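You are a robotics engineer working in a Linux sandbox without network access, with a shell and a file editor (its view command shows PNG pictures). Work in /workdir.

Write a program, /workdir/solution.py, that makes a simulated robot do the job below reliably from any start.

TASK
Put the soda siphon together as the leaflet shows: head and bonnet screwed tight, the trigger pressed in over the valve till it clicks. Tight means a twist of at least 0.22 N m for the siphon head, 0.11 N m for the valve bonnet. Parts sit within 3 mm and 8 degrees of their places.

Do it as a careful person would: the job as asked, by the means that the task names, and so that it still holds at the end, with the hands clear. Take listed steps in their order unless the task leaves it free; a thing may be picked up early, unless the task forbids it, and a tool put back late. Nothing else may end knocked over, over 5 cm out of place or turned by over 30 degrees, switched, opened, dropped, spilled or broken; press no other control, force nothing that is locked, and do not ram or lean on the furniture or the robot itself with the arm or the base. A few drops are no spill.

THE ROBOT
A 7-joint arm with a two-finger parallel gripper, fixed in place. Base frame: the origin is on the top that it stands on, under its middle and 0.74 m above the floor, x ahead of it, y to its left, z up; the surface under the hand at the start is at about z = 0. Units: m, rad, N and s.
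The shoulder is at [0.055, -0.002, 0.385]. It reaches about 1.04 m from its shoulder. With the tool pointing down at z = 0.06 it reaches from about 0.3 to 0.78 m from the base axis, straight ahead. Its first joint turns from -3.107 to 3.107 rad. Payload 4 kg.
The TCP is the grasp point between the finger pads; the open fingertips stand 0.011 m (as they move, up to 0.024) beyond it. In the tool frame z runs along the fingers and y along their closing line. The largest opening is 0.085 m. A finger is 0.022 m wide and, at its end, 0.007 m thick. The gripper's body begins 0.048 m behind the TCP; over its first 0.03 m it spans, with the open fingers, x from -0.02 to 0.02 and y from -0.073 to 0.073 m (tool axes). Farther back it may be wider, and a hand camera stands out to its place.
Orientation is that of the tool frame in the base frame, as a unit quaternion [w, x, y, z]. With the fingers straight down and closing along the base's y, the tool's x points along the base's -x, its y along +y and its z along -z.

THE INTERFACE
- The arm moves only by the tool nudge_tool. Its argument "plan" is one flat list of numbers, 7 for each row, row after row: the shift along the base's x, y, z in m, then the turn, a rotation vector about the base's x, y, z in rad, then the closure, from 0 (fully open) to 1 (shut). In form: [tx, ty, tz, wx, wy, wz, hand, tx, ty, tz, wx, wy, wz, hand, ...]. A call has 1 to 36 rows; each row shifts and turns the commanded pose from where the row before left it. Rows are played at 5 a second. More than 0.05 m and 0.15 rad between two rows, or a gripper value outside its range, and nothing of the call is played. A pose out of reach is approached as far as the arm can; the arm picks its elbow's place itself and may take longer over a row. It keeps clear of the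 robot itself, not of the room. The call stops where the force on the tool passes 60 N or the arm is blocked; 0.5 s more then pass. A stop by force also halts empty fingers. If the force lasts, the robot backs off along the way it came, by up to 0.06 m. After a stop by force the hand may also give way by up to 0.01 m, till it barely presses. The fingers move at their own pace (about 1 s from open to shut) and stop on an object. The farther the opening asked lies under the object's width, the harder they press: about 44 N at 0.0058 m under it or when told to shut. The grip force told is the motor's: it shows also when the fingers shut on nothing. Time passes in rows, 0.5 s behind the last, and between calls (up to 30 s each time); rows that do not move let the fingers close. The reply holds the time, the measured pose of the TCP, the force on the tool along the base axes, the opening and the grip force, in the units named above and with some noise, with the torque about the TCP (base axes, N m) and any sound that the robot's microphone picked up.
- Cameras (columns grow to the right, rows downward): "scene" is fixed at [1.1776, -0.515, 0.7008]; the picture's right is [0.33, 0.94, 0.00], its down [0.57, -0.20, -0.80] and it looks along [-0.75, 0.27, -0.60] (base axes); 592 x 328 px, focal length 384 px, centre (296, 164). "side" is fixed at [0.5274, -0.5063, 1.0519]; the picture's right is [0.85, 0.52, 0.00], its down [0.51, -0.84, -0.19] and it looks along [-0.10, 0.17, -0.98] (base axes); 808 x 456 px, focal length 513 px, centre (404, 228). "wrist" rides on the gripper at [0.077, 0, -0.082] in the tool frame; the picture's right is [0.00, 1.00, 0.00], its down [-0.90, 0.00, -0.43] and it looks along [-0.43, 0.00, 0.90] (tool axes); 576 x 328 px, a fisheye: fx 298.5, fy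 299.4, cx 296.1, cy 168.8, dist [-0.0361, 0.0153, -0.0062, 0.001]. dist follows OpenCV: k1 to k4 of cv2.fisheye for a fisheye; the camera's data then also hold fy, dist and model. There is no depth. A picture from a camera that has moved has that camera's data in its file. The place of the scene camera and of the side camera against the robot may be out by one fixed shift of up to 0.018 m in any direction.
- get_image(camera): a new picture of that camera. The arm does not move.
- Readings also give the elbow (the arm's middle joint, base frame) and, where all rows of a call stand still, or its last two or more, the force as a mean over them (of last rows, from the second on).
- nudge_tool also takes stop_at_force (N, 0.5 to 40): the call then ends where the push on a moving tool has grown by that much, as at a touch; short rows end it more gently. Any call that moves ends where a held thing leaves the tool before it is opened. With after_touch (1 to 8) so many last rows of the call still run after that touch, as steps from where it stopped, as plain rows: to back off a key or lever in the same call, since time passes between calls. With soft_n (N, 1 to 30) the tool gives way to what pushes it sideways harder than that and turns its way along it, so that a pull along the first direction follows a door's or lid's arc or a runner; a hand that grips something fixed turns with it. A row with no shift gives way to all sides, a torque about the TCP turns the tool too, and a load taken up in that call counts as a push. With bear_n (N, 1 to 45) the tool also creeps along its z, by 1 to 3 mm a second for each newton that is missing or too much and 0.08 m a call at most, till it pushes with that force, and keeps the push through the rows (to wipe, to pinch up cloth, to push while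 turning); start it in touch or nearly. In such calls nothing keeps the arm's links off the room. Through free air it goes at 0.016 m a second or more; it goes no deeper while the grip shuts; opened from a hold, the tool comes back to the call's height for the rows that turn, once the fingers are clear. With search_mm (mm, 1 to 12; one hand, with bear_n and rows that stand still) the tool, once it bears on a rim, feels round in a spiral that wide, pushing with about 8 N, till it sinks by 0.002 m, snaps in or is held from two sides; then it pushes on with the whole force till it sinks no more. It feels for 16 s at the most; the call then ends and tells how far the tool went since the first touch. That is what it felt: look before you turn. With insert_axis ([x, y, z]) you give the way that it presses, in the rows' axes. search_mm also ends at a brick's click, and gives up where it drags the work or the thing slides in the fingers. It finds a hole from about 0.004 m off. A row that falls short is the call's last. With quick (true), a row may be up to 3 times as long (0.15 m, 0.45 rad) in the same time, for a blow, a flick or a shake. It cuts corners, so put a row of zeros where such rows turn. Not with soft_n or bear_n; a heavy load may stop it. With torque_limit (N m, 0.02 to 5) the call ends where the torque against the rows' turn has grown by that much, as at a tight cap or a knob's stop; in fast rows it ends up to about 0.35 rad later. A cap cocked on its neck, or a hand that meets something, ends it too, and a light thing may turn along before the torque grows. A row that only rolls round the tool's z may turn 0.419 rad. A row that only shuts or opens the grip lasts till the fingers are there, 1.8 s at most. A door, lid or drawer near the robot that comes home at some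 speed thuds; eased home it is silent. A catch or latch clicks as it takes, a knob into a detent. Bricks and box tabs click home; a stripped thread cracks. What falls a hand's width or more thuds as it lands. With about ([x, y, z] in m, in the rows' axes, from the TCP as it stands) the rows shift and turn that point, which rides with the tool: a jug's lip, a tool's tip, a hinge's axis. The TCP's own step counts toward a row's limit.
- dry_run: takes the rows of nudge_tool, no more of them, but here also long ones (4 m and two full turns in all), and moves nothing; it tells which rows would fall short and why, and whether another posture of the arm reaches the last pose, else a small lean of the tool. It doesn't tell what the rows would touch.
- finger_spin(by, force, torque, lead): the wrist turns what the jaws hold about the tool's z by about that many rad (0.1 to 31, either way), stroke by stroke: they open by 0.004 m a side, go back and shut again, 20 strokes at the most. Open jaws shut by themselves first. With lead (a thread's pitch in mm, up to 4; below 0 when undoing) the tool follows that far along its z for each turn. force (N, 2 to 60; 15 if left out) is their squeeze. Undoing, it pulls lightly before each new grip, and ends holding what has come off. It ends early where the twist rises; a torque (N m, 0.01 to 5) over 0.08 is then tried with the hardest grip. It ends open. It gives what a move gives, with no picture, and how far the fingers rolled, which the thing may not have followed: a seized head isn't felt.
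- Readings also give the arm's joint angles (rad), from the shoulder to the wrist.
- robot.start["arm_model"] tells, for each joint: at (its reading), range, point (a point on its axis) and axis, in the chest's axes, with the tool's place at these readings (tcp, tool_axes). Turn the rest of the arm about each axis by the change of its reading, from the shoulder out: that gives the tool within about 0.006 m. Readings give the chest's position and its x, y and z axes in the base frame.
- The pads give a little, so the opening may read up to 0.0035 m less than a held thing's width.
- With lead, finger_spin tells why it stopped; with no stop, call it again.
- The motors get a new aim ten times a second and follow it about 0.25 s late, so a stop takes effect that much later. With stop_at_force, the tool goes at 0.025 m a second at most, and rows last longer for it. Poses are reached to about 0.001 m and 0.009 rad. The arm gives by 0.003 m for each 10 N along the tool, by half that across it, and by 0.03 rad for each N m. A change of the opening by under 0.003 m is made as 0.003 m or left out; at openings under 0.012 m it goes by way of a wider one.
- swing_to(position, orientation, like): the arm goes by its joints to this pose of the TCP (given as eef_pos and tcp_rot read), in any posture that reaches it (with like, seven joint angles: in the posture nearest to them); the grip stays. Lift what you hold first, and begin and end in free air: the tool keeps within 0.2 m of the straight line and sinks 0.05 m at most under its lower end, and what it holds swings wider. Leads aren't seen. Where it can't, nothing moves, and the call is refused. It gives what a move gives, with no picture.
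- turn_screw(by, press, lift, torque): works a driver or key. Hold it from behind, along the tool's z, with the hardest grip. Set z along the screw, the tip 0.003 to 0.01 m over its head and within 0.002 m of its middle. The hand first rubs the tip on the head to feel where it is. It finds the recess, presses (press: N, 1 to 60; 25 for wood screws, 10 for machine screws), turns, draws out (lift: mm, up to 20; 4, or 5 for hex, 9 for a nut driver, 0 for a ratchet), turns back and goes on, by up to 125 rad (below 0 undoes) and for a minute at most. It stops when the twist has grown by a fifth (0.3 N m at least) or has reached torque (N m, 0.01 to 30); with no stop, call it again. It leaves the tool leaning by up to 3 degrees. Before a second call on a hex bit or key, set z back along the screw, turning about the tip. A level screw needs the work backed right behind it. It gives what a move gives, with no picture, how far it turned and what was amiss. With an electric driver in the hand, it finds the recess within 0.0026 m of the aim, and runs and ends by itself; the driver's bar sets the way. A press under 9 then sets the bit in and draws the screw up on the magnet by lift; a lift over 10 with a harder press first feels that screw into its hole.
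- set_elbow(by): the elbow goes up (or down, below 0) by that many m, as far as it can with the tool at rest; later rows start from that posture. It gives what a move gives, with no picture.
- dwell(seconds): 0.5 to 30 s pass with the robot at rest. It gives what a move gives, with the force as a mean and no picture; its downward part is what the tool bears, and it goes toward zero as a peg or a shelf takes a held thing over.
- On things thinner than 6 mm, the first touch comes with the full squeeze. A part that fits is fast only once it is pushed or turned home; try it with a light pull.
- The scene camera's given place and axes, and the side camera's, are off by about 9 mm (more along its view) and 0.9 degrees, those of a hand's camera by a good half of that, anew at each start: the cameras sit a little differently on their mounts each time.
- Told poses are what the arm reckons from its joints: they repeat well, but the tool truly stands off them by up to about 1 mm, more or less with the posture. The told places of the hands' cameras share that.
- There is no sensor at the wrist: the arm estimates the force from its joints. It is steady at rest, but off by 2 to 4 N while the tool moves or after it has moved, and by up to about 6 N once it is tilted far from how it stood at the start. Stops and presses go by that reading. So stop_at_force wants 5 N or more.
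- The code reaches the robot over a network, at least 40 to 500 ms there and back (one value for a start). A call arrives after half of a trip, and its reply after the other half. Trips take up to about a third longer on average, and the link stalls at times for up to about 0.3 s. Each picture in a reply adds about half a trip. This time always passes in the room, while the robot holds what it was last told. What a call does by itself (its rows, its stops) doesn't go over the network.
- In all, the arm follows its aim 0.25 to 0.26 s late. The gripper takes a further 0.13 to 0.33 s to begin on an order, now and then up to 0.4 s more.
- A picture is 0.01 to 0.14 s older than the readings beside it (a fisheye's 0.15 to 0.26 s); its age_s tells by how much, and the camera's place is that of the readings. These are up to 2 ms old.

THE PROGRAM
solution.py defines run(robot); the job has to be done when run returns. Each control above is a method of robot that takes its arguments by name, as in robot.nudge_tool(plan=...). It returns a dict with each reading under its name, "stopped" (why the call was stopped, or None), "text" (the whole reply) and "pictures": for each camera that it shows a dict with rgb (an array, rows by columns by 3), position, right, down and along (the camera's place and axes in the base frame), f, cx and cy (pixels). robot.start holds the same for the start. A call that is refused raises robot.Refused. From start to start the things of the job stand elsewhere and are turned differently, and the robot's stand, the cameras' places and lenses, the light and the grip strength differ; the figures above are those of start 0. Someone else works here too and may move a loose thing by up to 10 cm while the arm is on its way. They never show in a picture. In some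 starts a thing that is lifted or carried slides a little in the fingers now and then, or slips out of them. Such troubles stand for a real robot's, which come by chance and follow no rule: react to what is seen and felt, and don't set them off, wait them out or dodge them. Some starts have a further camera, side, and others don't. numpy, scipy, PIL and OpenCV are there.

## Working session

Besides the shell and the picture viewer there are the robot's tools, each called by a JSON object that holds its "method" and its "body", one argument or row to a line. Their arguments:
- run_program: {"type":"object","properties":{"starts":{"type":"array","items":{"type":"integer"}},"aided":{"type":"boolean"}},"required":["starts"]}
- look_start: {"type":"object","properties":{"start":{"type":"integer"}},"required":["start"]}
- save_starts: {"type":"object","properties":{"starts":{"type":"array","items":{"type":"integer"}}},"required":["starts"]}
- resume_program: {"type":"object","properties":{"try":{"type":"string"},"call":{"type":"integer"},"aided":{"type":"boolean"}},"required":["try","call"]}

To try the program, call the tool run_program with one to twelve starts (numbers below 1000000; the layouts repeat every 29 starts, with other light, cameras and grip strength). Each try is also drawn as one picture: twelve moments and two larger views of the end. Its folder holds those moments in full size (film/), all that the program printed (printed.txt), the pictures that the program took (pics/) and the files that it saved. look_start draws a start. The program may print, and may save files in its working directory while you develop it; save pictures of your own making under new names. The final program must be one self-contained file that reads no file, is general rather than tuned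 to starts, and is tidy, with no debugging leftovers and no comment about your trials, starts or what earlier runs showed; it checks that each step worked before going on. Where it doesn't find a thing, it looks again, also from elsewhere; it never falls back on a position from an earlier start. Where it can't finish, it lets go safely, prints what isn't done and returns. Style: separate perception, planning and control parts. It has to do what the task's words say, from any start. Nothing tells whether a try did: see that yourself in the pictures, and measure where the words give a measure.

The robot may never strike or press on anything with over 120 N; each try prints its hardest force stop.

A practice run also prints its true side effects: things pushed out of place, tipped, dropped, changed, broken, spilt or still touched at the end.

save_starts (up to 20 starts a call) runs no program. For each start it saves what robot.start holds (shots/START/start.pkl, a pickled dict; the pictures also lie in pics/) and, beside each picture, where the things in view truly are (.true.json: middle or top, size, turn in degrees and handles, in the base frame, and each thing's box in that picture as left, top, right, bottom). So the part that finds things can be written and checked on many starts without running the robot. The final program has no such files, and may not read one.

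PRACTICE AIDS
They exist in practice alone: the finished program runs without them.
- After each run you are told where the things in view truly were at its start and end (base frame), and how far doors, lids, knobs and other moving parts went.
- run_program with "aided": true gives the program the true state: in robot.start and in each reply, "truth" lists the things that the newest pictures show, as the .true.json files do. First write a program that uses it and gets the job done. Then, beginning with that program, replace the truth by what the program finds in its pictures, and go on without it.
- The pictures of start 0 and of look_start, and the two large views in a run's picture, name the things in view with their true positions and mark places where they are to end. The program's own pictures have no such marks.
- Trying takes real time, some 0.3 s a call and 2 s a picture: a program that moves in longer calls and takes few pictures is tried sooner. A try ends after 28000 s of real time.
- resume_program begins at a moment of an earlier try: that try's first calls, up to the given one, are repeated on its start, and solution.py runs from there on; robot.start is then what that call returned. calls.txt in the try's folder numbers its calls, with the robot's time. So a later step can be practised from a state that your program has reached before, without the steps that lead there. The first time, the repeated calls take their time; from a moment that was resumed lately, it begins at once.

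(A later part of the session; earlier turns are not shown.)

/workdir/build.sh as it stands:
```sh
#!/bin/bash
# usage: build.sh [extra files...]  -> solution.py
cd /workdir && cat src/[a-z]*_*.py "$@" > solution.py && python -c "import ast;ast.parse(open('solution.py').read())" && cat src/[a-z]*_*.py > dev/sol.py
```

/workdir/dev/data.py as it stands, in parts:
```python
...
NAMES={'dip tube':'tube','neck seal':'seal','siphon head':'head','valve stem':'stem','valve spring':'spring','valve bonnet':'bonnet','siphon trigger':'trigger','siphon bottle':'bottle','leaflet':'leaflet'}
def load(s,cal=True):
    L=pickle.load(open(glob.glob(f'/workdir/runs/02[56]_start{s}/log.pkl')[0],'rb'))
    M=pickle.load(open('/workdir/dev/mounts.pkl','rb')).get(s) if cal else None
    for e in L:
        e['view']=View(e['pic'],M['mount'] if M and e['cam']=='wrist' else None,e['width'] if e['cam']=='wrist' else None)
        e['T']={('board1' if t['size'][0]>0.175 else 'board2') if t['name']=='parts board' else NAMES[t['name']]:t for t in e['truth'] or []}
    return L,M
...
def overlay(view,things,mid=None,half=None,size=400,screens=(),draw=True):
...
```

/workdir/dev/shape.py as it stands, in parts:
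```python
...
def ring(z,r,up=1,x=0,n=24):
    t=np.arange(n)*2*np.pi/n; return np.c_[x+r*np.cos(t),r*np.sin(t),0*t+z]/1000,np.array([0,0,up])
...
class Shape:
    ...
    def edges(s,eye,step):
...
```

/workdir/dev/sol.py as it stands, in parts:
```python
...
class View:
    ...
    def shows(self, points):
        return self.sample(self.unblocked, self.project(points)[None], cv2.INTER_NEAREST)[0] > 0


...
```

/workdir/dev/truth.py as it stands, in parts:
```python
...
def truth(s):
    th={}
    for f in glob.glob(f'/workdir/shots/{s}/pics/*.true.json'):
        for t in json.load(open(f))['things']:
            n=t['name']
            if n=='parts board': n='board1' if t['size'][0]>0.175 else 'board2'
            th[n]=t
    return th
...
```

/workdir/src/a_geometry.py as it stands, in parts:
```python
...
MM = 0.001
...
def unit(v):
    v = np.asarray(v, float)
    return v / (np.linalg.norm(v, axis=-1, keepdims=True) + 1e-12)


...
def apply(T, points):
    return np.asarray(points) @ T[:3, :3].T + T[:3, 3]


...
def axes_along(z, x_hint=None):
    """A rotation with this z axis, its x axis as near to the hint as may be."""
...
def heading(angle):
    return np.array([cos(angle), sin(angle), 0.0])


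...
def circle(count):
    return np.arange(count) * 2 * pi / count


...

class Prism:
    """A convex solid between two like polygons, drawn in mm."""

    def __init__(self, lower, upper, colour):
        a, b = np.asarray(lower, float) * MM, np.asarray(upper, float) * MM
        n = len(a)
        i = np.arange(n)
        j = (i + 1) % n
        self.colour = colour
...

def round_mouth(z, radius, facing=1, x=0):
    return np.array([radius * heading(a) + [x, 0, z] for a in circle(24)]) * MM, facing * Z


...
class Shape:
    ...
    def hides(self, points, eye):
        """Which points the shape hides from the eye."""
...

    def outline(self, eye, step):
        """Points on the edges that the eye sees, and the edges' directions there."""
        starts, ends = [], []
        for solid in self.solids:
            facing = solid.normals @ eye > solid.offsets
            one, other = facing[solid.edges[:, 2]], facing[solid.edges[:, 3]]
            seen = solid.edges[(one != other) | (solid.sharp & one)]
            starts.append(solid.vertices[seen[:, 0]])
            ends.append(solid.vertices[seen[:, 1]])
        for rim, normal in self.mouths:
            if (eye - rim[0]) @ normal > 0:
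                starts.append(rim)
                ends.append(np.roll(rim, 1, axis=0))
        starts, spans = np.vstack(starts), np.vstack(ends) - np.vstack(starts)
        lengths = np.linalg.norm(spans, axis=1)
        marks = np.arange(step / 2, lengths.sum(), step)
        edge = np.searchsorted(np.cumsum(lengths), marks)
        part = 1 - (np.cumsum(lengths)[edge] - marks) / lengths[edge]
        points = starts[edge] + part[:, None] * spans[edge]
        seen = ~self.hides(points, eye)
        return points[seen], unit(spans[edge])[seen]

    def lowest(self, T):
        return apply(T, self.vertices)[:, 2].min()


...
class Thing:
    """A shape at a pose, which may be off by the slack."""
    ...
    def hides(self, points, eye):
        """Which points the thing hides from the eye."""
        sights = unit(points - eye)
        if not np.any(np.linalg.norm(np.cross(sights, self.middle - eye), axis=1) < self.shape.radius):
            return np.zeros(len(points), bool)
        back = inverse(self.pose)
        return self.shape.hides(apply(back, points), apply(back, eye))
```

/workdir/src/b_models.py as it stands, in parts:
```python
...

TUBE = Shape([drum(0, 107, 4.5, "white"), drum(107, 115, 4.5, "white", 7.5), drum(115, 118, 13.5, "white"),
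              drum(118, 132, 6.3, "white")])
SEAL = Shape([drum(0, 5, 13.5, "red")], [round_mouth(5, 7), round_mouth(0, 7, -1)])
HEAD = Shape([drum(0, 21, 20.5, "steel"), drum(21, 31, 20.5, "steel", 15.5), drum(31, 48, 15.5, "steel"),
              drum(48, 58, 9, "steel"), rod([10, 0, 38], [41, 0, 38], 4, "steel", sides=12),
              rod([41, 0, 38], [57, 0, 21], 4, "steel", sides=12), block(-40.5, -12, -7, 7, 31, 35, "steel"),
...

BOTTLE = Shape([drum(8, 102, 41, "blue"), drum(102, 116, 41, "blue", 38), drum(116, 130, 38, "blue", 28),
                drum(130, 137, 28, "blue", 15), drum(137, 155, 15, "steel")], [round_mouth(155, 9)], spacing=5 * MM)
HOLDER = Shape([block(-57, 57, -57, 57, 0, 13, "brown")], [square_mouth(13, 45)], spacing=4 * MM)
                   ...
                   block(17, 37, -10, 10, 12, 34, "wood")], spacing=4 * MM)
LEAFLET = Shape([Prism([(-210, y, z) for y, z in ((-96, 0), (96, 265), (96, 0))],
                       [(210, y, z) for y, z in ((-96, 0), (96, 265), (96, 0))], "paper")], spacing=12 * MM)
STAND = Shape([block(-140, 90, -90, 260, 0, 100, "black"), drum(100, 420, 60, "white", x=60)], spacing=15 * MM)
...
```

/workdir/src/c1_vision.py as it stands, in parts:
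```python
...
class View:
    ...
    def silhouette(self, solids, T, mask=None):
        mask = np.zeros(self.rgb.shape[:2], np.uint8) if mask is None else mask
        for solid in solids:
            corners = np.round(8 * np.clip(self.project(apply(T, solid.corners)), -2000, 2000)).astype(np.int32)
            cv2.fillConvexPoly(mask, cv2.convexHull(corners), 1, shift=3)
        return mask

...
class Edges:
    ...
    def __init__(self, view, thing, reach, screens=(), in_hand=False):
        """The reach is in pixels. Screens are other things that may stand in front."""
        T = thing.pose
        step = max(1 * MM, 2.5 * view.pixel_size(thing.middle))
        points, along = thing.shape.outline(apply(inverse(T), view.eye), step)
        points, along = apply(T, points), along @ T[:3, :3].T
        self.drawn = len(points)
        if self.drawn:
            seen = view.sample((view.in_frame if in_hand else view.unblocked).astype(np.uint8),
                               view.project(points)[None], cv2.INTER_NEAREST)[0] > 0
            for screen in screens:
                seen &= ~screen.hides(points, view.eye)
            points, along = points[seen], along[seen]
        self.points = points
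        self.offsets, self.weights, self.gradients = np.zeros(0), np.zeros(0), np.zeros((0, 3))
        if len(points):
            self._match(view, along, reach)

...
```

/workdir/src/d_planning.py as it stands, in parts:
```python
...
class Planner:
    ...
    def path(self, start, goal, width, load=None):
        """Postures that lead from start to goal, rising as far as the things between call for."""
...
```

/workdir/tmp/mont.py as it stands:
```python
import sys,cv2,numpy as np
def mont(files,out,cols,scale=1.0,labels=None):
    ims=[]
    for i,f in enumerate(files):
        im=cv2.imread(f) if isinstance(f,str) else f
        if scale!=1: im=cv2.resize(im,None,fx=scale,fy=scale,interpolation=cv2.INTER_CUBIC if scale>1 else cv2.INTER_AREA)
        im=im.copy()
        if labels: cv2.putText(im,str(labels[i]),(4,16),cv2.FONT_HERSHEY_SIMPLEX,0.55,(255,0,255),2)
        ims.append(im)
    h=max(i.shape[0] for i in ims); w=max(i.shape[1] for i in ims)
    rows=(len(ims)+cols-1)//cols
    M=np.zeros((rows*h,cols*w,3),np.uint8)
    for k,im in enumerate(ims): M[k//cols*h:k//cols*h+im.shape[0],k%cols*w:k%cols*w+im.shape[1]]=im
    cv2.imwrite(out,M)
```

```bash
cd /workdir; cat dev/data.py dev/collect.py tmp/cal.py dev/truth.py tmp/v.py; ls -la runs/026_start1 runs/025_start0 runs/023_start8; ls shots/0 shots/0/*; head -c 600 dev/bottles.json
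```

```text
import sys,glob,pickle,json,time,os,copy; sys.path[:0]=['/workdir/tmp','/workdir/dev']
from sol import *; import sol
from mont import mont
import truth as TR
np.set_printoptions(precision=2,suppress=True,linewidth=200)
STARTS=[0,1,2,3,4,5,6,7,8,9,12,14,16,19]
NAMES={'dip tube':'tube','neck seal':'seal','siphon head':'head','valve stem':'stem','valve spring':'spring','valve bonnet':'bonnet','siphon trigger':'trigger','siphon bottle':'bottle','leaflet':'leaflet'}
def load(s,cal=True):
    L=pickle.load(open(glob.glob(f'/workdir/runs/02[56]_start{s}/log.pkl')[0],'rb'))
    M=pickle.load(open('/workdir/dev/mounts.pkl','rb')).get(s) if cal else None
    for e in L:
        e['view']=View(e['pic'],M['mount'] if M and e['cam']=='wrist' else None,e['width'] if e['cam']=='wrist' else None)
        e['T']={('board1' if t['size'][0]>0.175 else 'board2') if t['name']=='parts board' else NAMES[t['name']]:t for t in e['truth'] or []}
    return L,M
def alltruth(L):
    T={}
    for e in L[::-1]: T.update(e['T'])
    return T
def tpose(n,t,sh):
    d=radians; Rm=turn(Z,d(t['yaw']))
    if n=='head' and t['tilt']>45: Rm=Rm@turn(Y,d(11))@turn(X,d(99.5))
    elif t['tilt']>45: Rm=Rm@turn(X,d(t['tilt']))
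    return shift(t['centre'])@Rm@shift(-sh.middle)
def overlay(view,things,mid=None,half=None,size=400,screens=(),draw=True):
    if mid is None: mid=things[0].middle
    if half is None: half=1.15*things[0].shape.radius
    z=mid-view.eye; d=np.linalg.norm(z); A=axes_along(z,view.pose[:3,0]); g=(np.arange(size)+.5)/size*2*half-half
    P=mid+g[None,:,None]*A[:,0]+g[:,None,None]*A[:,1]; im=view.sample(view.rgb,view.project(P),cv2.INTER_CUBIC)[...,::-1].copy()
    for t in things if draw else ():
        p,_=t.shape.outline(apply(inverse(t.pose),view.eye),half/40); p=apply(t.pose,p)
        for o in list(things)+list(screens):
            if o is not t and len(p): p=p[~o.hides(p,view.eye)]
        Q=(p-view.eye)@A; Q=Q[:,:2]/Q[:,2:]*d
        for x,y in (Q+half)/(2*half)*size-.5:
            if abs(x)<5000 and abs(y)<5000: cv2.circle(im,(int(x*8),int(y*8)),6,(255,0,255),-1,cv2.LINE_AA,3)
    return im
def mx(M): return np.r_[M[:3,3]*1000,rotvec_between(np.eye(4),M)*1000]


import json, pickle, os, re, sys, time
sys.path.insert(0,'/workdir/dev')
import truth as TR
def part_pose(n,t):
    d=radians; Rm=turn(Z,d(t['yaw'])); sh={'dip tube':TUBE,'neck seal':SEAL,'valve stem':STEM,'valve spring':SPRING,'siphon head':HEAD,'valve bonnet':BONNET,'siphon trigger':TRIGGER,'board1':TUBE_BOARD,'board2':PIN_BOARD,'leaflet':LEAFLET}[n]
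    if n=='siphon head' and t['tilt']>45: Rm=Rm@turn(Y,d(11))@turn(X,d(99.5))
    elif t['tilt']>45: Rm=Rm@turn(X,d(t['tilt']))
    return Thing(sh,shift(t['centre'])@Rm@shift(-sh.middle),4*MM)
def run(robot):
    s=int(re.search(r'start(\d+)',os.getcwd()).group(1))%29
    arm=Arm(robot); world=World(); kin=Kinematics(robot.start); pl=Planner(kin,world); mv=Mover(arm,pl)
    bx,by,byaw=json.load(open('/workdir/dev/bottles.json'))[str(s)]; B=shift(bx,by,0)@turn(Z,radians(byaw))
    world.things['bottle']=Thing(BOTTLE,B); world.things['holder']=Thing(HOLDER,B); world.things['leaflet']=Thing(LEAFLET,B@shift(0,0.28,0),0.04)
    world.wall=(B[:3,1],B[:3,1]@B[:3,3]+0.45)
    T0=TR.truth(s)
    for n,t in T0.items():
        if n!='siphon bottle': world.things[n]=part_pose(n,t)
    log=[]
    def pic(tag,cam='wrist'):
        r=robot.get_image(camera=cam); log.append(dict(tag=tag,cam=cam,pic=r['pictures'][cam],tool=arm.pose,width=arm.width,aim=arm.aim,q=arm.joints,truth=r.get('truth')))
    def down(a): return turn(Z,a)@turn(X,pi)
    out=atan2(by,bx-0.06)
    try:
        for z,yaws in ((0.34,(135,45,-45,-135)),(0.205,(-135,-45,45,135))):
            for a in yaws:
                mv.travel(shift(bx,by,z)@down(out+radians(a))); pic(f'over{z}')
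            if z>0.3:
                for w in (0.04,0.014): arm.set_opening(w); pic('finger')
                arm.set_opening(0.085)
        def look(tag,target,dist,slants,n,skip=()):
            dirs=[]
            for i in range(n):
                t0=time.time()
                for T,q in pl.viewpoints(target,dist,slants,arm.joints,arm.width,dirs,skip):
                    try: mv.travel(T,q); break
                    except Setback as e: print(tag,e)
                else: print(tag,'no view'); return
                pic(tag); dirs.append(unit((T@HAND_CAMERA)[:3,3]-target))
        for sx in (-0.27,0.27):
            look('survey',apply(B,[sx,-0.03,0.03]),0.36,(0.25,0.45),2,skip=list(T0))
        for n in ('dip tube','neck seal','siphon head','valve stem','valve spring','valve bonnet','siphon trigger'):
            look(n,np.array(T0[n]['centre'])+(0.04*Z if n=='dip tube' else 0),0.18,(0.5,0.3,0.7),2,skip=(n,'board1') if n in('dip tube',) else (n,))
        pic('end','scene')
    finally:
        pickle.dump(log,open('log.pkl','wb'))
    e=np.array([l['tool'][:3,3]-l['aim'][:3,3] for l in log])*1000; print('err',e.mean(0).round(2),e.std(0).round(2),'cpu',round(time.process_time()))
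import sys; sys.path.insert(0,'dev')
from data import *
out={}
for s in STARTS:
    L,_=load(s,False); T=alltruth(L); b=T['bottle']; B=shift(*b['centre'][:2],0)@turn(Z,radians(b['yaw']))
    V=[e['view'] for e in L if e['tag'].startswith('over') or e['tag']=='survey']
    bot,hol=Thing(BOTTLE,B),Thing(HOLDER,B); t0=time.time()
    M=calibrate([(bot,[.01,.01,0,0,0,0],V),(hol,[.01,.01,0,0,0,.1],V)],np.eye(4))
    sc=[np.concatenate([Edges(v,t,1,[o]).weights for v in V]).mean() for t,o in((bot,hol),(hol,bot))]
    print(s,mx(M),(bot.pose-B)[:2,3]*1000,(hol.pose-B)[:2,3]*1000,np.array(sc),round(time.time()-t0,1)); out[s]=dict(mount=M,bottle=bot.pose,holder=hol.pose)
pickle.dump(out,open('dev/mounts.pkl','wb'))
import json,glob,pickle
def truth(s):
    th={}
    for f in glob.glob(f'/workdir/shots/{s}/pics/*.true.json'):
        for t in json.load(open(f))['things']:
            n=t['name']
            if n=='parts board': n='board1' if t['size'][0]>0.175 else 'board2'
            th[n]=t
    return th
def start(s): return pickle.load(open(f'/workdir/shots/{s}/start.pkl','rb'))
import sys,pickle,glob; sys.path[:0]=['tmp','dev']
from mont import *
L=pickle.load(open(sorted(glob.glob(f'runs/{sys.argv[1]}/log.pkl'))[-1],'rb'))
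idx=[int(x) for x in sys.argv[2].split(',')] if len(sys.argv)>2 and sys.argv[2]!='all' else range(len(L))
sc=float(sys.argv[3]) if len(sys.argv)>3 else 0.55
mont([L[i]['pic']['rgb'][...,::-1] for i in idx],'tmp/m1.png',max(1,int(1750/(576*sc))),labels=[f"{i} {L[i]['tag']}" for i in idx],scale=sc)
runs/023_start8:
total 5996
drwxr-xr-x  2 agent agent    4096 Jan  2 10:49 .
drwxr-xr-x 38 agent agent    4096 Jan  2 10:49 ..
-rw-r--r--  1 agent agent    5752 Jan  1  1970 calls.txt
-rw-r--r--  1 agent agent 1077684 Jan  1  1970 film.png
-rw-r--r--  1 agent agent 5032908 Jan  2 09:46 log.pkl
-rw-r--r--  1 agent agent     753 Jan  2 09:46 printed.txt
-rw-r--r--  1 agent agent     777 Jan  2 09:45 solution.py

runs/025_start0:
total 17604
drwxr-xr-x  2 agent agent     4096 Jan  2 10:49 .
drwxr-xr-x 38 agent agent     4096 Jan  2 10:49 ..
-rw-r--r--  1 agent agent     1445 Jan  1  1970 calls.txt
-rw-r--r--  1 agent agent  1453840 Jan  1  1970 film.png
-rw-r--r--  1 agent agent 16522004 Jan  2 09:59 log.pkl
-rw-r--r--  1 agent agent       47 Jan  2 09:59 printed.txt
-rw-r--r--  1 agent agent    32365 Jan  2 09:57 solution.py

runs/026_start1:
total 17588
drwxr-xr-x  2 agent agent     4096 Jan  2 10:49 .
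drwxr-xr-x 38 agent agent     4096 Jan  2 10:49 ..
-rw-r--r--  1 agent agent     1402 Jan  1  1970 calls.txt
-rw-r--r--  1 agent agent  1433716 Jan  1  1970 film.png
-rw-r--r--  1 agent agent 16521579 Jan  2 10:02 log.pkl
-rw-r--r--  1 agent agent       47 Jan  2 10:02 printed.txt
-rw-r--r--  1 agent agent    32365 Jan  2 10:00 solution.py
shots/0/start.pkl

shots/0:
pics
start.pkl

shots/0/pics:
000_scene.json
000_scene.png
000_scene.true.json
000_side.json
000_side.png
000_side.true.json
000_wrist.json
000_wrist.png
000_wrist.true.json
{"0": [0.45, -0.24, 0.0], "1": [0.5, -0.14, 0.0], "2": [0.29, -0.488, -45.0], "3": [0.55, -0.01, 180.0], "4": [0.5, -0.24, 0.0], "5": [0.45, -0.14, 0.0], "6": [0.48, 0.04, 180], "7": [0.255, -0.453, -45.0], "8": [0.5, -0.24, 0.0], "9": [0.4, -0.24, 0.0], "10": [0.4, -0.24, 0.0], "11": [0.4, -0.14, 0.0], "12": [0.55, 0.19, 180.0], "13": [0.45, -0.24, 0.0], "14": [0.5, -0.14, 0.0], "15": [0.504, -0.232, 0], "16": [0.3, -0.42, -45], "17": [0.5, -0.19, 0.0], "18": [0.396, -0.248, 0], "19": [0.452, 0.255, 45.0], "20": [0.45, -0.24, 0.0], "21": [0.55, -0.24, 0.0], "22": [0.4, -0.19, 0.0], "23": [0.4
```

```bash
cd /workdir; cat tmp/mont.py; python tmp/v.py 025_start0 all 0.5; cat shots/0/pics/000_scene.true.json | head -c 3000
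```

```text
import sys,cv2,numpy as np
def mont(files,out,cols,scale=1.0,labels=None):
    ims=[]
    for i,f in enumerate(files):
        im=cv2.imread(f) if isinstance(f,str) else f
        if scale!=1: im=cv2.resize(im,None,fx=scale,fy=scale,interpolation=cv2.INTER_CUBIC if scale>1 else cv2.INTER_AREA)
        im=im.copy()
        if labels: cv2.putText(im,str(labels[i]),(4,16),cv2.FONT_HERSHEY_SIMPLEX,0.55,(255,0,255),2)
        ims.append(im)
    h=max(i.shape[0] for i in ims); w=max(i.shape[1] for i in ims)
    rows=(len(ims)+cols-1)//cols
    M=np.zeros((rows*h,cols*w,3),np.uint8)
    for k,im in enumerate(ims): M[k//cols*h:k//cols*h+im.shape[0],k%cols*w:k%cols*w+im.shape[1]]=im
    cv2.imwrite(out,M)
{"time_s": 0.0, "things": [{"name": "dip tube", "centre": [0.146, -0.303, 0.078], "size": [0.027, 0.027, 0.132], "yaw": -19.0, "tilt": 0, "foot_top_z": [0.012, 0.144], "box": [244, 92, 253, 116]}, {"name": "neck seal", "centre": [0.203, -0.323, 0.027], "size": [0.027, 0.027, 0.005], "yaw": -19.0, "tilt": 0, "foot_top_z": [0.024, 0.029], "box": [245, 134, 254, 141]}, {"name": "valve stem", "centre": [0.288, -0.156, 0.023], "size": [0.013, 0.013, 0.046], "yaw": -100.0, "tilt": 0, "foot_top_z": [0.0, 0.046]}, {"name": "valve spring", "centre": [0.48, -0.378, 0.012], "size": [0.013, 0.013, 0.024], "yaw": 133.0, "tilt": 0, "foot_top_z": [0.0, 0.024], "box": [254, 200, 259, 210]}, {"name": "siphon head", "centre": [0.671, -0.306, 0.016], "size": [0.101, 0.042, 0.058], "yaw": 146.0, "tilt": 100, "foot_top_z": [-0.022, 0.054], "box": [295, 239, 326, 274]}, {"name": "valve bonnet", "centre": [0.826, -0.108, 0.011], "size": [0.032, 0.032, 0.022], "yaw": -52.0, "tilt": 0, "foot_top_z": [0.0, 0.022], "box": [423, 277, 442, 297]}, {"name": "siphon trigger", "centre": [0.521, -0.13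, 0.007], "size": [0.084, 0.014, 0.055], "yaw": -85.0, "tilt": 90, "foot_top_z": [0.0, 0.014], "box": [335, 185, 369, 202]}, {"name": "parts board", "centre": [0.203, -0.323, 0.036], "size": [0.18, 0.09, 0.072], "yaw": -19.0, "tilt": 0, "foot_top_z": [0.0, 0.072], "box": [232, 112, 267, 162]}, {"name": "siphon bottle", "centre": [0.45, -0.24, 0.078], "size": [0.088, 0.088, 0.155], "yaw": 0.0, "tilt": 0, "foot_top_z": [0.0, 0.155], "box": [283, 137, 326, 200]}]}
```

View /workdir/tmp/m1.png

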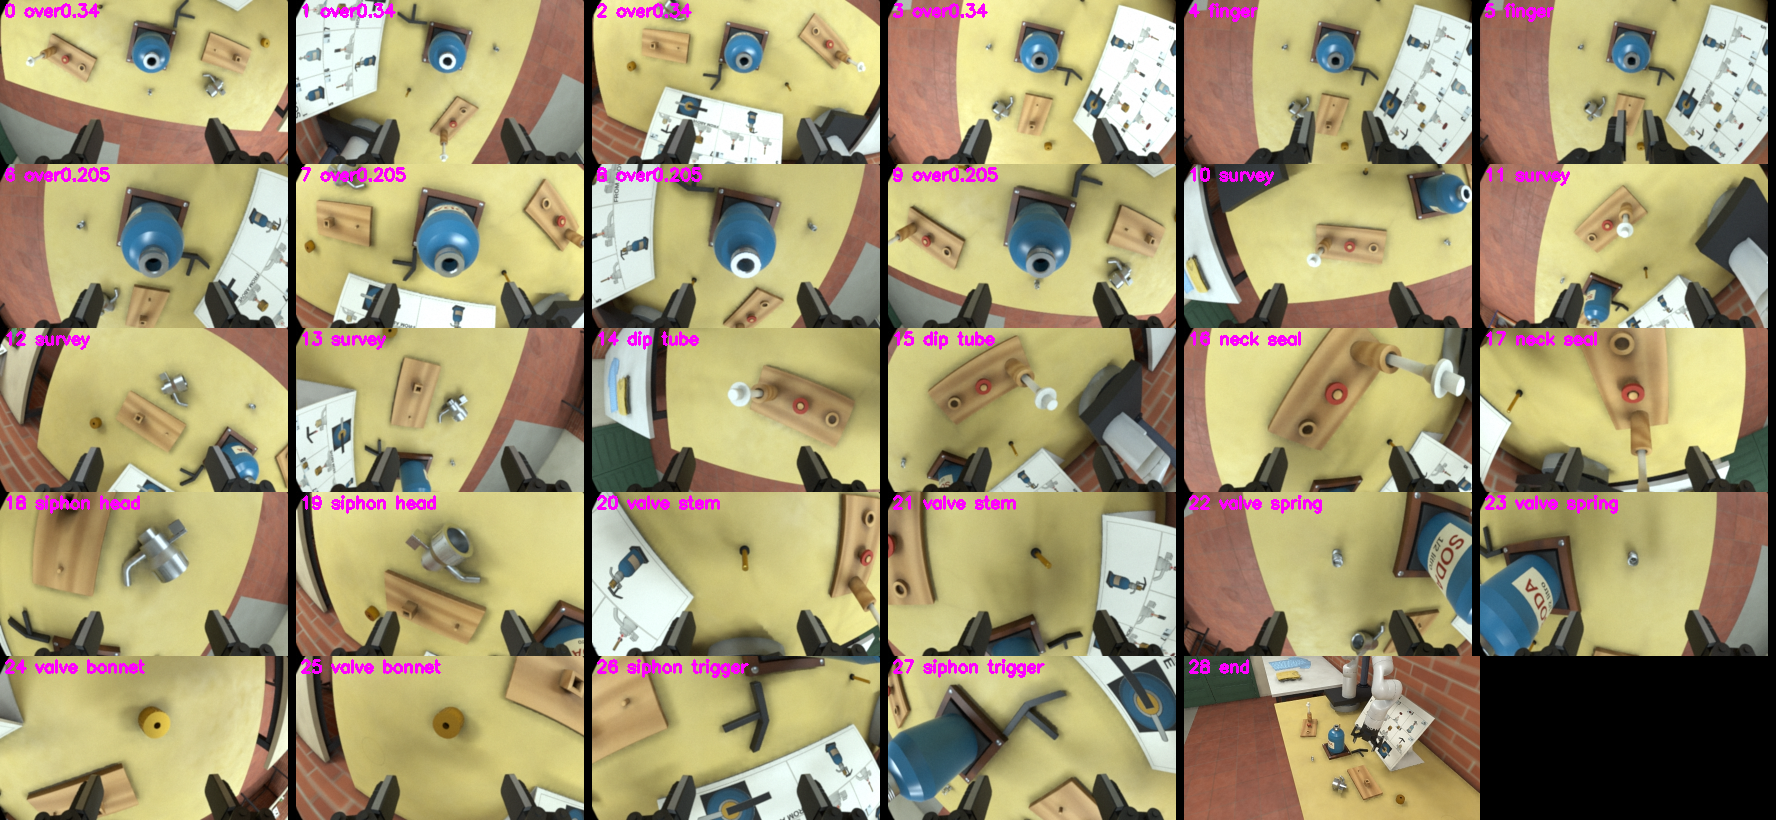

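```bash
cd /workdir; ./build.sh; cat > tmp/o1.py <<'E'
import sys; sys.path.insert(0,'dev')
from data import *
ims=[]
for s in (1,8,12):
    L,M=load(s)
    b,h=Thing(BOTTLE,M['bottle']),Thing(HOLDER,M['holder'])
    c=[]
    for i,e in enumerate(L):
        if e['cam']!='wrist' or i<10: continue
        v=e['view']; sh=v.shows(apply(b.pose,BOTTLE.points)).mean(); d=unit(v.eye-b.middle)
        c.append((sh*(1-d[2]),i))
    for i in (6,sorted(c)[-1][1],sorted(c)[-2][1],sorted(c)[-3][1]):
        ims.append(overlay(L[i]['view'],[b,h],size=440))
mont(ims,'tmp/m1.png',4)
E
python tmp/o1.py
```

```text
(no output)
```

View /workdir/tmp/m1.png

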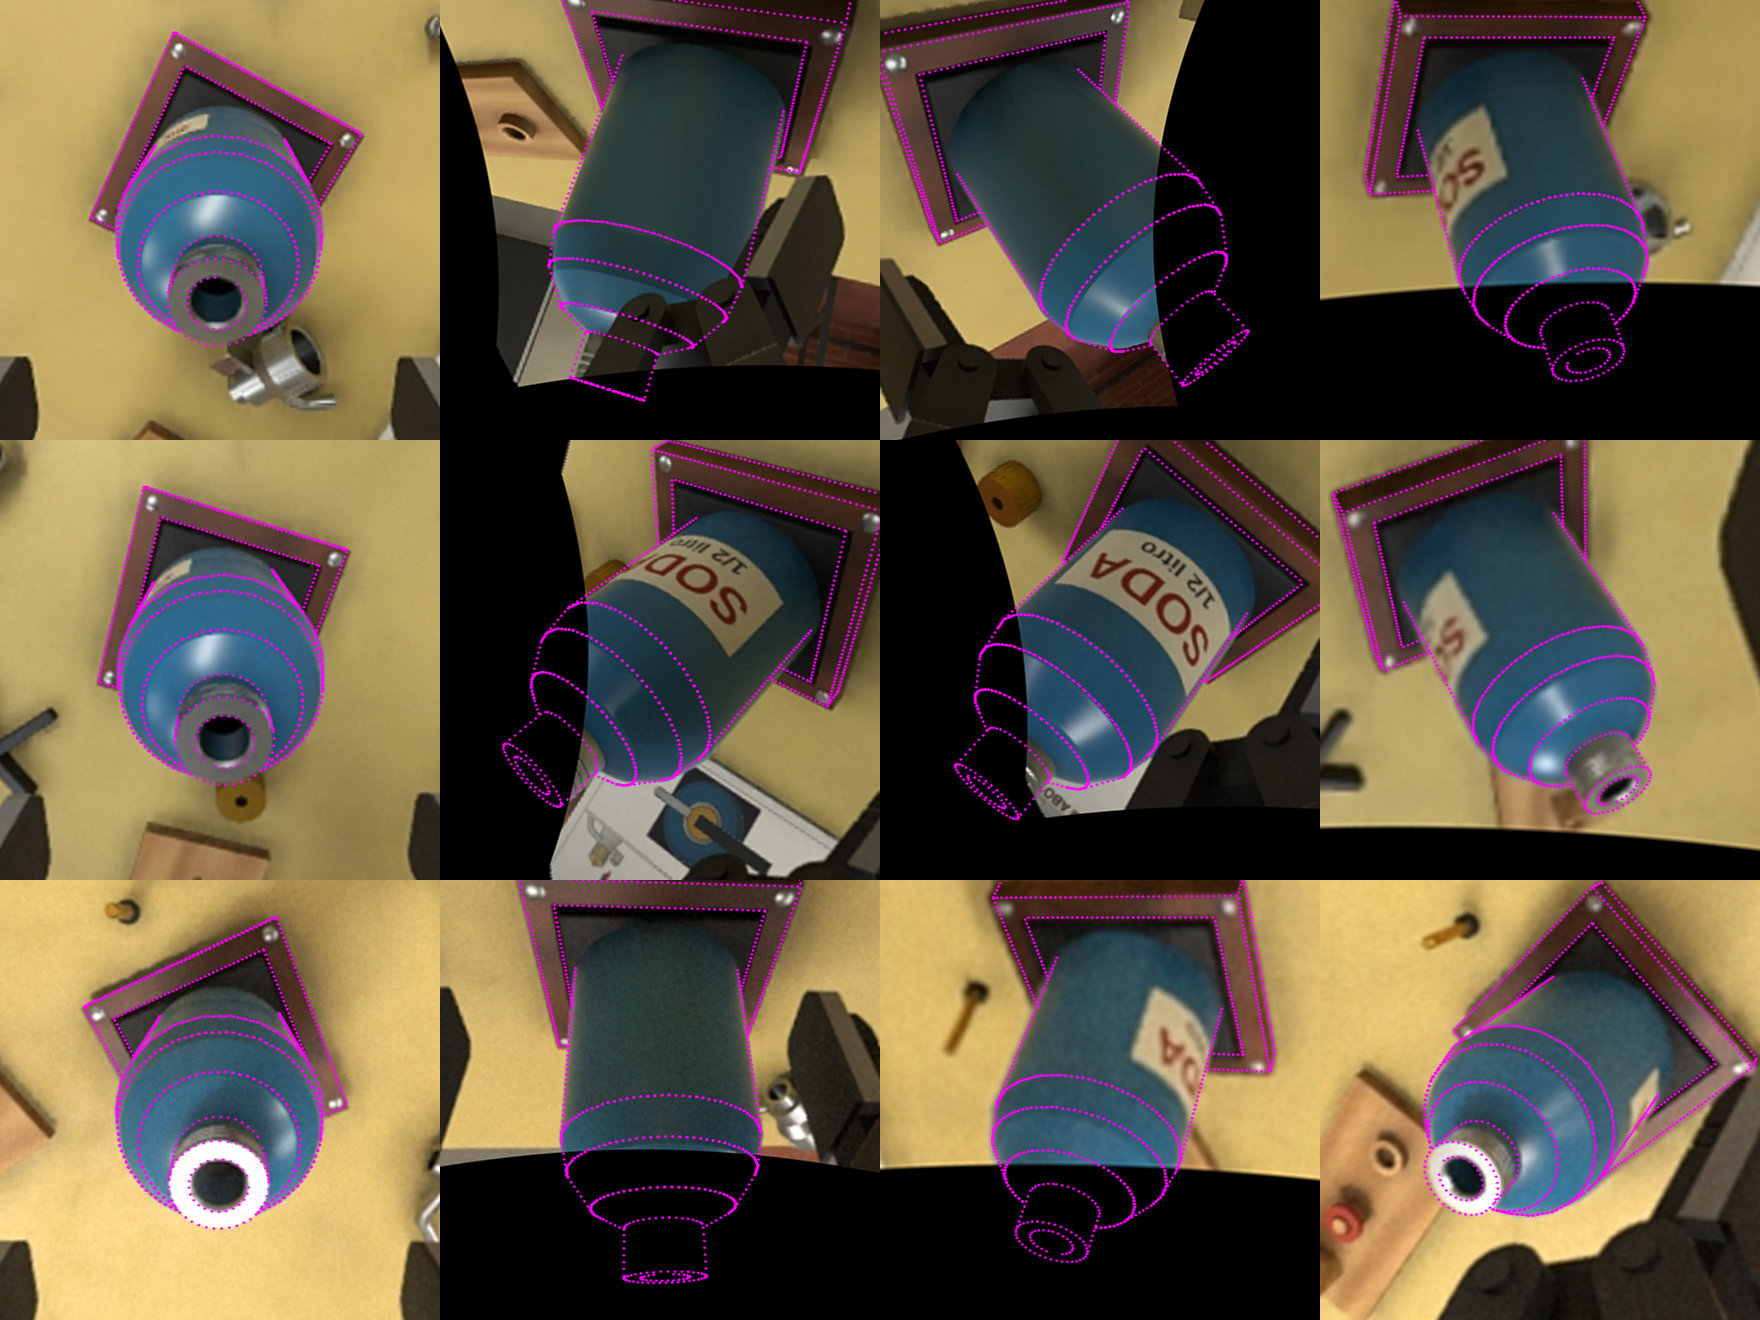

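```bash
cd /workdir; python - <<'E'
import re
s=open('src/a_geometry.py').read()
a=s.index('class Prism:'); b=s.index('def round_mouth')
new='''class Solid:
    """A convex solid through two or more like polygons, drawn in mm."""

    def __init__(self, rings, colour):
        self.rings, self.colour = np.asarray(rings, float) * MM, colour
        self.vertices = v = self.rings.reshape(-1, 3)
        n, sides = self.rings.shape[1], len(v) - self.rings.shape[1]
        every = np.arange(len(v))
        following = every - every % n + (every + 1) % n
        i, j = every[:sides], following[:sides]
        caps = [np.cross(ring[n // 3] - ring[0], ring[2 * n // 3] - ring[0]) for ring in self.rings[[0, -1]]]
        normals = unit(np.vstack([np.cross(v[j + n] - v[i], v[i + n] - v[j]), *caps]))
        on_face = np.vstack([v[:sides], v[0], v[-1]])
        self.normals = normals * np.sign(np.sum(normals * (on_face - v.mean(0)), axis=1))[:, None]
        self.offsets = np.sum(self.normals * on_face, axis=1)
        # Each edge is its two vertices and its two faces.
        below, above = np.where(every < n, sides, every - n), np.where(every < sides, every, sides + 1)
        self.edges = np.vstack([np.c_[j, j + n, i, j], np.c_[every, following, below, above]])
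        self.sharp = np.sum(self.normals[self.edges[:, 2]] * self.normals[self.edges[:, 3]], axis=1) < 0.7

    @cached_property
    def corners(self):
        """The vertices and the middles of the edges, which a fisheye draws bent."""
        return np.vstack([self.vertices, self.vertices[self.edges[:, :2]].mean(axis=1)])

    def span(self, origins, directions):
        """Where along each ray it enters and leaves the solid; a miss enters after it leaves."""
        rate = directions @ self.normals.T
        t = (self.offsets - 0.1 * MM - origins @ self.normals.T) / np.where(np.abs(rate) < 1e-12, 1e-12, rate)
        return np.where(rate < 0, t, -np.inf).max(axis=1), np.where(rate >= 0, t, np.inf).min(axis=1)

    def depth(self, points):
        """How far inside the solid each point lies; negative outside."""
        return (self.offsets - points @ self.normals.T).min(axis=1)

    def surface(self, spacing):
        """Points on the surface, about this far apart."""
        def between(p, q):
            return np.linspace(p, q, int(np.linalg.norm(q - p, axis=-1).max() / spacing) + 2)

        rims = np.concatenate([between(self.rings[:, i - 1], self.rings[:, i]) for i in range(self.rings.shape[1])])
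        middles = [np.broadcast_to(ring.mean(0), rims[:, 0].shape) for ring in self.rings[[0, -1]]]
        bands = [middles[0], *rims.swapaxes(0, 1), middles[1]]
        points = np.concatenate([between(p, q).reshape(-1, 3) for p, q in zip(bands, bands[1:])])
        return points[np.unique(np.round(points / (0.8 * spacing)), axis=0, return_index=True)[1]]


def unit_polygon(sides):
    """A polygon that is on average as wide as the unit circle."""
    return np.array([heading(a) for a in circle(sides)]) * (1 + 1.65 / sides ** 2)


def lathe(profile, colour, x=0):
    """A turned solid about an upright axis, from pairs of height and radius."""
    return Solid([radius * unit_polygon(24) + [x, 0, z] for z, radius in profile], colour)


def drum(z0, z1, radius, colour, x=0):
    return lathe([(z0, radius), (z1, radius)], colour, x)


def rod(start, end, radius, colour):
    rim = radius * unit_polygon(12) @ axes_along(np.subtract(end, start)).T
    return Solid([start + rim, end + rim], colour)


def block(x0, x1, y0, y1, z0, z1, colour):
    return Solid([[(x0, y0, z), (x1, y0, z), (x1, y1, z), (x0, y1, z)] for z in (z0, z1)], colour)


def slab(profile, half_width, colour):
    """A convex profile in x and z, drawn out along y."""
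    return Solid([[(x, y, z) for x, z in profile] for y in (-half_width, half_width)], colour)


'''
s=s[:a]+new+s[b:]
s=s.replace('np.array([radius * heading(a) + [x, 0, z] for a in circle(24)]) * MM, facing * Z','(radius * unit_polygon(24) + [x, 0, z]) * MM, facing * Z')
a=s.index('    def outline(self, eye, step):'); b=s.index('    def lowest(self')
s=s[:a]+'''    def seen_edges(self, eye, facing_from=None):
        """The ends of the edges that are turned to the eye: sharp ones, mouths and the silhouette."""
        starts, ends = [], []
        for solid, judge in zip(self.solids, (facing_from or self).solids):
            facing = judge.normals @ eye > judge.offsets
            one, other = facing[solid.edges[:, 2]], facing[solid.edges[:, 3]]
            seen = solid.edges[(one != other) | (judge.sharp & one)]
            starts.append(solid.vertices[seen[:, 0]])
            ends.append(solid.vertices[seen[:, 1]])
        for (rim, normal), (judge, _) in zip(self.mouths, (facing_from or self).mouths):
            if (eye - judge[0]) @ normal > 0:
                starts.append(rim)
                ends.append(np.roll(rim, 1, axis=0))
        return np.vstack(starts), np.vstack(ends)

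    def outline(self, eye, step):
        """Points on the edges that the eye sees, and the edges' directions there."""
        starts, ends = self.seen_edges(eye)
        spans = ends - starts
        lengths = np.linalg.norm(spans, axis=1)
        marks = np.arange(step / 2, lengths.sum(), step)
        edge = np.searchsorted(np.cumsum(lengths), marks)
        part = 1 - (np.cumsum(lengths)[edge] - marks) / lengths[edge]
        points = starts[edge] + part[:, None] * spans[edge]
        seen = ~self.hides(points, eye)
        self.last = (eye, edge[seen], part[seen])  # DEV
        return points[seen], unit(spans[edge])[seen]

'''+s[b:]
open('src/a_geometry.py','w').write(s)
s=open('src/b_models.py').read()
s=s.replace('drum(107, 115, 4.5, "white", 7.5)','lathe([(107, 4.5), (115, 7.5)], "white")')
s=s.replace('drum(0, 21, 20.5, "steel"), drum(21, 31, 20.5, "steel", 15.5)','lathe([(0, 20.5), (21, 20.5), (31, 15.5)], "steel")').replace(', sides=12','')
s=s.replace('''drum(8, 102, 41, "blue"), drum(102, 116, 41, "blue", 38), drum(116, 130, 38, "blue", 28),
                drum(130, 137, 28, "blue", 15), ''','''lathe([(8, 41), (102, 41), (116, 38), (130, 28), (137, 15)], "blue"),
                ''')
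s=s.replace('''Prism([(-210, y, z) for y, z in ((-96, 0), (96, 265), (96, 0))],
                       [(210, y, z) for y, z in ((-96, 0), (96, 265), (96, 0))], "paper")''','''Solid([[(x, -96, 0), (x, 96, 265), (x, 96, 0)] for x in (-210, 210)], "paper")''')
open('src/b_models.py','w').write(s)
s=open('src/c1_vision.py').read()
s=s.replace("""            points, along = points[seen], along[seen]
        self.points = points""","""            points, along = points[seen], along[seen]
            self.last = (thing.shape.last[0], thing.shape.last[1][seen], thing.shape.last[2][seen])  # DEV
        self.points = points""")
open('src/c1_vision.py','w').write(s)
E
./build.sh
cat > tmp/lay.py <<'E'
import sys; sys.path.insert(0,'dev')
from data import *
for s in range(29):
    T=TR.truth(s); out=[]
    for n in ('dip tube','neck seal','siphon head','valve stem','valve spring','valve bonnet','siphon trigger'):
        t=T.get(n)
        if not t: out.append(n[:6]+' ?'); continue
        c=t['centre']; out.append(f"{NAMES[n][:4]} r{hypot(c[0],c[1]):.2f} z{c[2]*1000:.0f} t{t['tilt']:.0f}")
    print(s,' | '.join(out))
E
python tmp/lay.py
```

```text
0 tube r0.34 z78 t0 | seal r0.38 z27 t0 | head r0.74 z16 t100 | stem r0.33 z23 t0 | spri r0.61 z12 t0 | bonn r0.83 z11 t0 | trig r0.54 z7 t90
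1 tube r0.35 z78 t0 | seal r0.39 z27 t0 | head r0.60 z16 t100 | stem r0.31 z5 t95 | spri r0.38 z12 t0 | bonn r0.78 z11 t0 | trig r0.80 z13 t69
2 tube r0.26 z78 t0 | seal r0.32 z27 t0 | head r0.52 z16 t100 | stem r0.39 z23 t0 | spri r0.68 z12 t0 | bonn r0.88 z11 t0 | trig r0.66 z7 t90
3 tube r0.83 z78 t0 | seal r0.78 z27 t0 | head r0.52 z16 t100 | stem r0.54 z23 t0 | spri r0.41 z12 t0 | bonn r0.40 z11 t0 | trig r0.32 z7 t90
4 tube r0.27 z78 t0 | seal r0.31 z27 t0 | head r0.72 z16 t100 | stem r0.69 z23 t0 | spri r0.56 z12 t0 | bonn r0.49 z11 t0 | trig r0.88 z7 t90
5 tube r0.29 z78 t0 | seal r0.31 z27 t0 | head r0.86 z16 t100 | stem r0.52 z23 t0 | spri r0.78 z12 t0 | bonn r0.56 z11 t0 | trig r0.74 z19 t90
6 tube r0.83 z78 t0 | seal r0.77 z27 t0 | head r0.37 z16 t100 | stem r0.73 z23 t0 | spri r0.61 z12 t0 | bonn r0.45 z11 t0 | trig r0.48 z7 t90
7 tube r0.24 z78 t0 | seal r0.28 z27 t0 | head r0.85 z16 t100 | stem r0.29 z35 t0 | spri r0.65 z12 t0 | bonn r0.58 z11 t0 | trig r0.60 z7 t90
8 tube r0.37 z78 t0 | seal r0.42 z27 t0 | head r0.61 z16 t100 | stem r0.48 z35 t0 | spri r0.77 z12 t0 | bonn r0.64 z11 t0 | trig r0.70 z7 t90
9 tube r0.30 z78 t0 | seal r0.35 z27 t0 | head r0.62 z16 t100 | stem r0.34 z23 t0 | spri r0.31 z12 t0 | bonn r0.57 z11 t0 | trig r0.76 z7 t90
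10 tube r0.31 z78 t0 | seal r0.31 z27 t0 | head r0.52 z16 t100 | stem r0.36 z23 t0 | spri r0.83 z12 t0 | bonn r0.53 z11 t0 | trig r0.77 z7 t90
11 tube r0.33 z78 t0 | seal r0.32 z27 t0 | head r0.49 z16 t100 | stem r0.37 z35 t0 | spri r0.82 z12 t0 | bonn r0.61 z11 t0 | trig r0.62 z7 t90
12 tube r0.84 z78 t0 | seal r0.78 z27 t0 | head r0.55 z16 t100 | stem r0.57 z23 t0 | spri r0.41 z12 t0 | bonn r0.45 z11 t0 | trig r0.38 z7 t90
13 tube r0.47 z78 t0 | seal r0.47 z27 t0 | head r0.64 z16 t100 | stem r0.43 z35 t0 | spri r0.63 z12 t0 | bonn r0.74 z11 t0 | trig r0.80 z7 t90
14 tube r0.38 z78 t0 | seal r0.43 z27 t0 | head r0.69 z16 t100 | stem r0.56 z23 t0 | spri r0.64 z12 t0 | bonn r0.64 z11 t0 | trig r0.79 z18 t86
15 tube r0.38 z78 t0 | seal r0.41 z27 t0 | head r0.74 z16 t100 | stem r0.50 z23 t0 | spri r0.67 z12 t0 | bonn r0.67 z11 t0 | trig r0.90 z7 t90
16 tube r0.27 z78 t0 | seal r0.33 z27 t0 | head r0.73 z16 t100 | stem r0.62 z23 t0 | spri r0.72 z12 t0 | bonn r0.66 z11 t0 | trig r0.81 z12 t76
17 tube r0.28 z78 t0 | seal r0.34 z27 t0 | head r0.77 z16 t100 | stem r0.56 z23 t0 | spri r0.88 z12 t0 | bonn r0.83 z11 t0 | trig r0.64 z7 t90
18 tube r0.28 z78 t0 | seal r0.31 z27 t0 | head r0.63 z16 t100 | stem r0.45 z23 t0 | spri r0.62 z12 t0 | bonn r0.75 z11 t0 | trig r0.81 z7 t90
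19 tube r0.31 z78 t0 | seal r0.36 z27 t0 | head r0.64 z16 t100 | stem r0.41 z23 t0 | spri r0.46 z12 t0 | bonn r0.71 z11 t0 | trig r0.86 z7 t90
20 tube r0.34 z78 t0 | seal r0.39 z27 t0 | head r0.66 z16 t100 | stem r0.41 z23 t0 | spri r0.67 z12 t0 | bonn r0.80 z11 t0 | trig r0.40 z7 t90
21 tube r0.33 z78 t0 | seal r0.37 z27 t0 | head r0.61 z19 t100 | stem r0.54 z23 t0 | spri r0.55 z12 t0 | bonn r0.78 z11 t0 | trig r0.76 z12 t84
22 tube r0.35 z78 t0 | seal r0.36 z27 t0 | head r0.63 z16 t100 | stem r0.60 z23 t0 | spri r0.54 z12 t0 | bonn r0.55 z11 t0 | trig r0.79 z7 t90
23 tube r0.31 z78 t0 | seal r0.34 z27 t0 | head r0.72 z16 t100 | stem r0.42 z23 t0 | spri r0.58 z12 t0 | bonn r0.54 z11 t0 | trig r0.72 z7 t90
24 tube r0.31 z78 t0 | seal r0.35 z27 t0 | head r0.86 z16 t100 | stem r0.75 z23 t0 | spri r0.50 z12 t0 | bonn r0.67 z11 t0 | trig r0.64 z7 t90
25 tube r0.80 z78 t0 | seal r0.75 z27 t0 | head r0.39 z16 t100 | stem r0.77 z5 t95 | spri r0.44 z12 t0 | bonn r0.47 z11 t0 | trig r0.67 z7 t90
26 tube r0.33 z78 t0 | seal r0.36 z27 t0 | head r0.74 z16 t100 | stem r0.69 z23 t0 | spri r0.56 z12 t0 | bonn r0.89 z11 t0 | trig r0.68 z7 t90
27 tube r0.29 z78 t0 | seal r0.30 z27 t0 | head r0.53 z16 t100 | stem r0.42 z23 t0 | spri r0.43 z12 t0 | bonn r0.87 z11 t0 | trig r0.45 z7 t90
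28 tube r0.28 z78 t0 | seal r0.34 z27 t0 | head r0.81 z16 t100 | stem r0.56 z23 t0 | spri r0.70 z12 t0 | bonn r0.65 z11 t0 | trig r0.73 z19 t90
```

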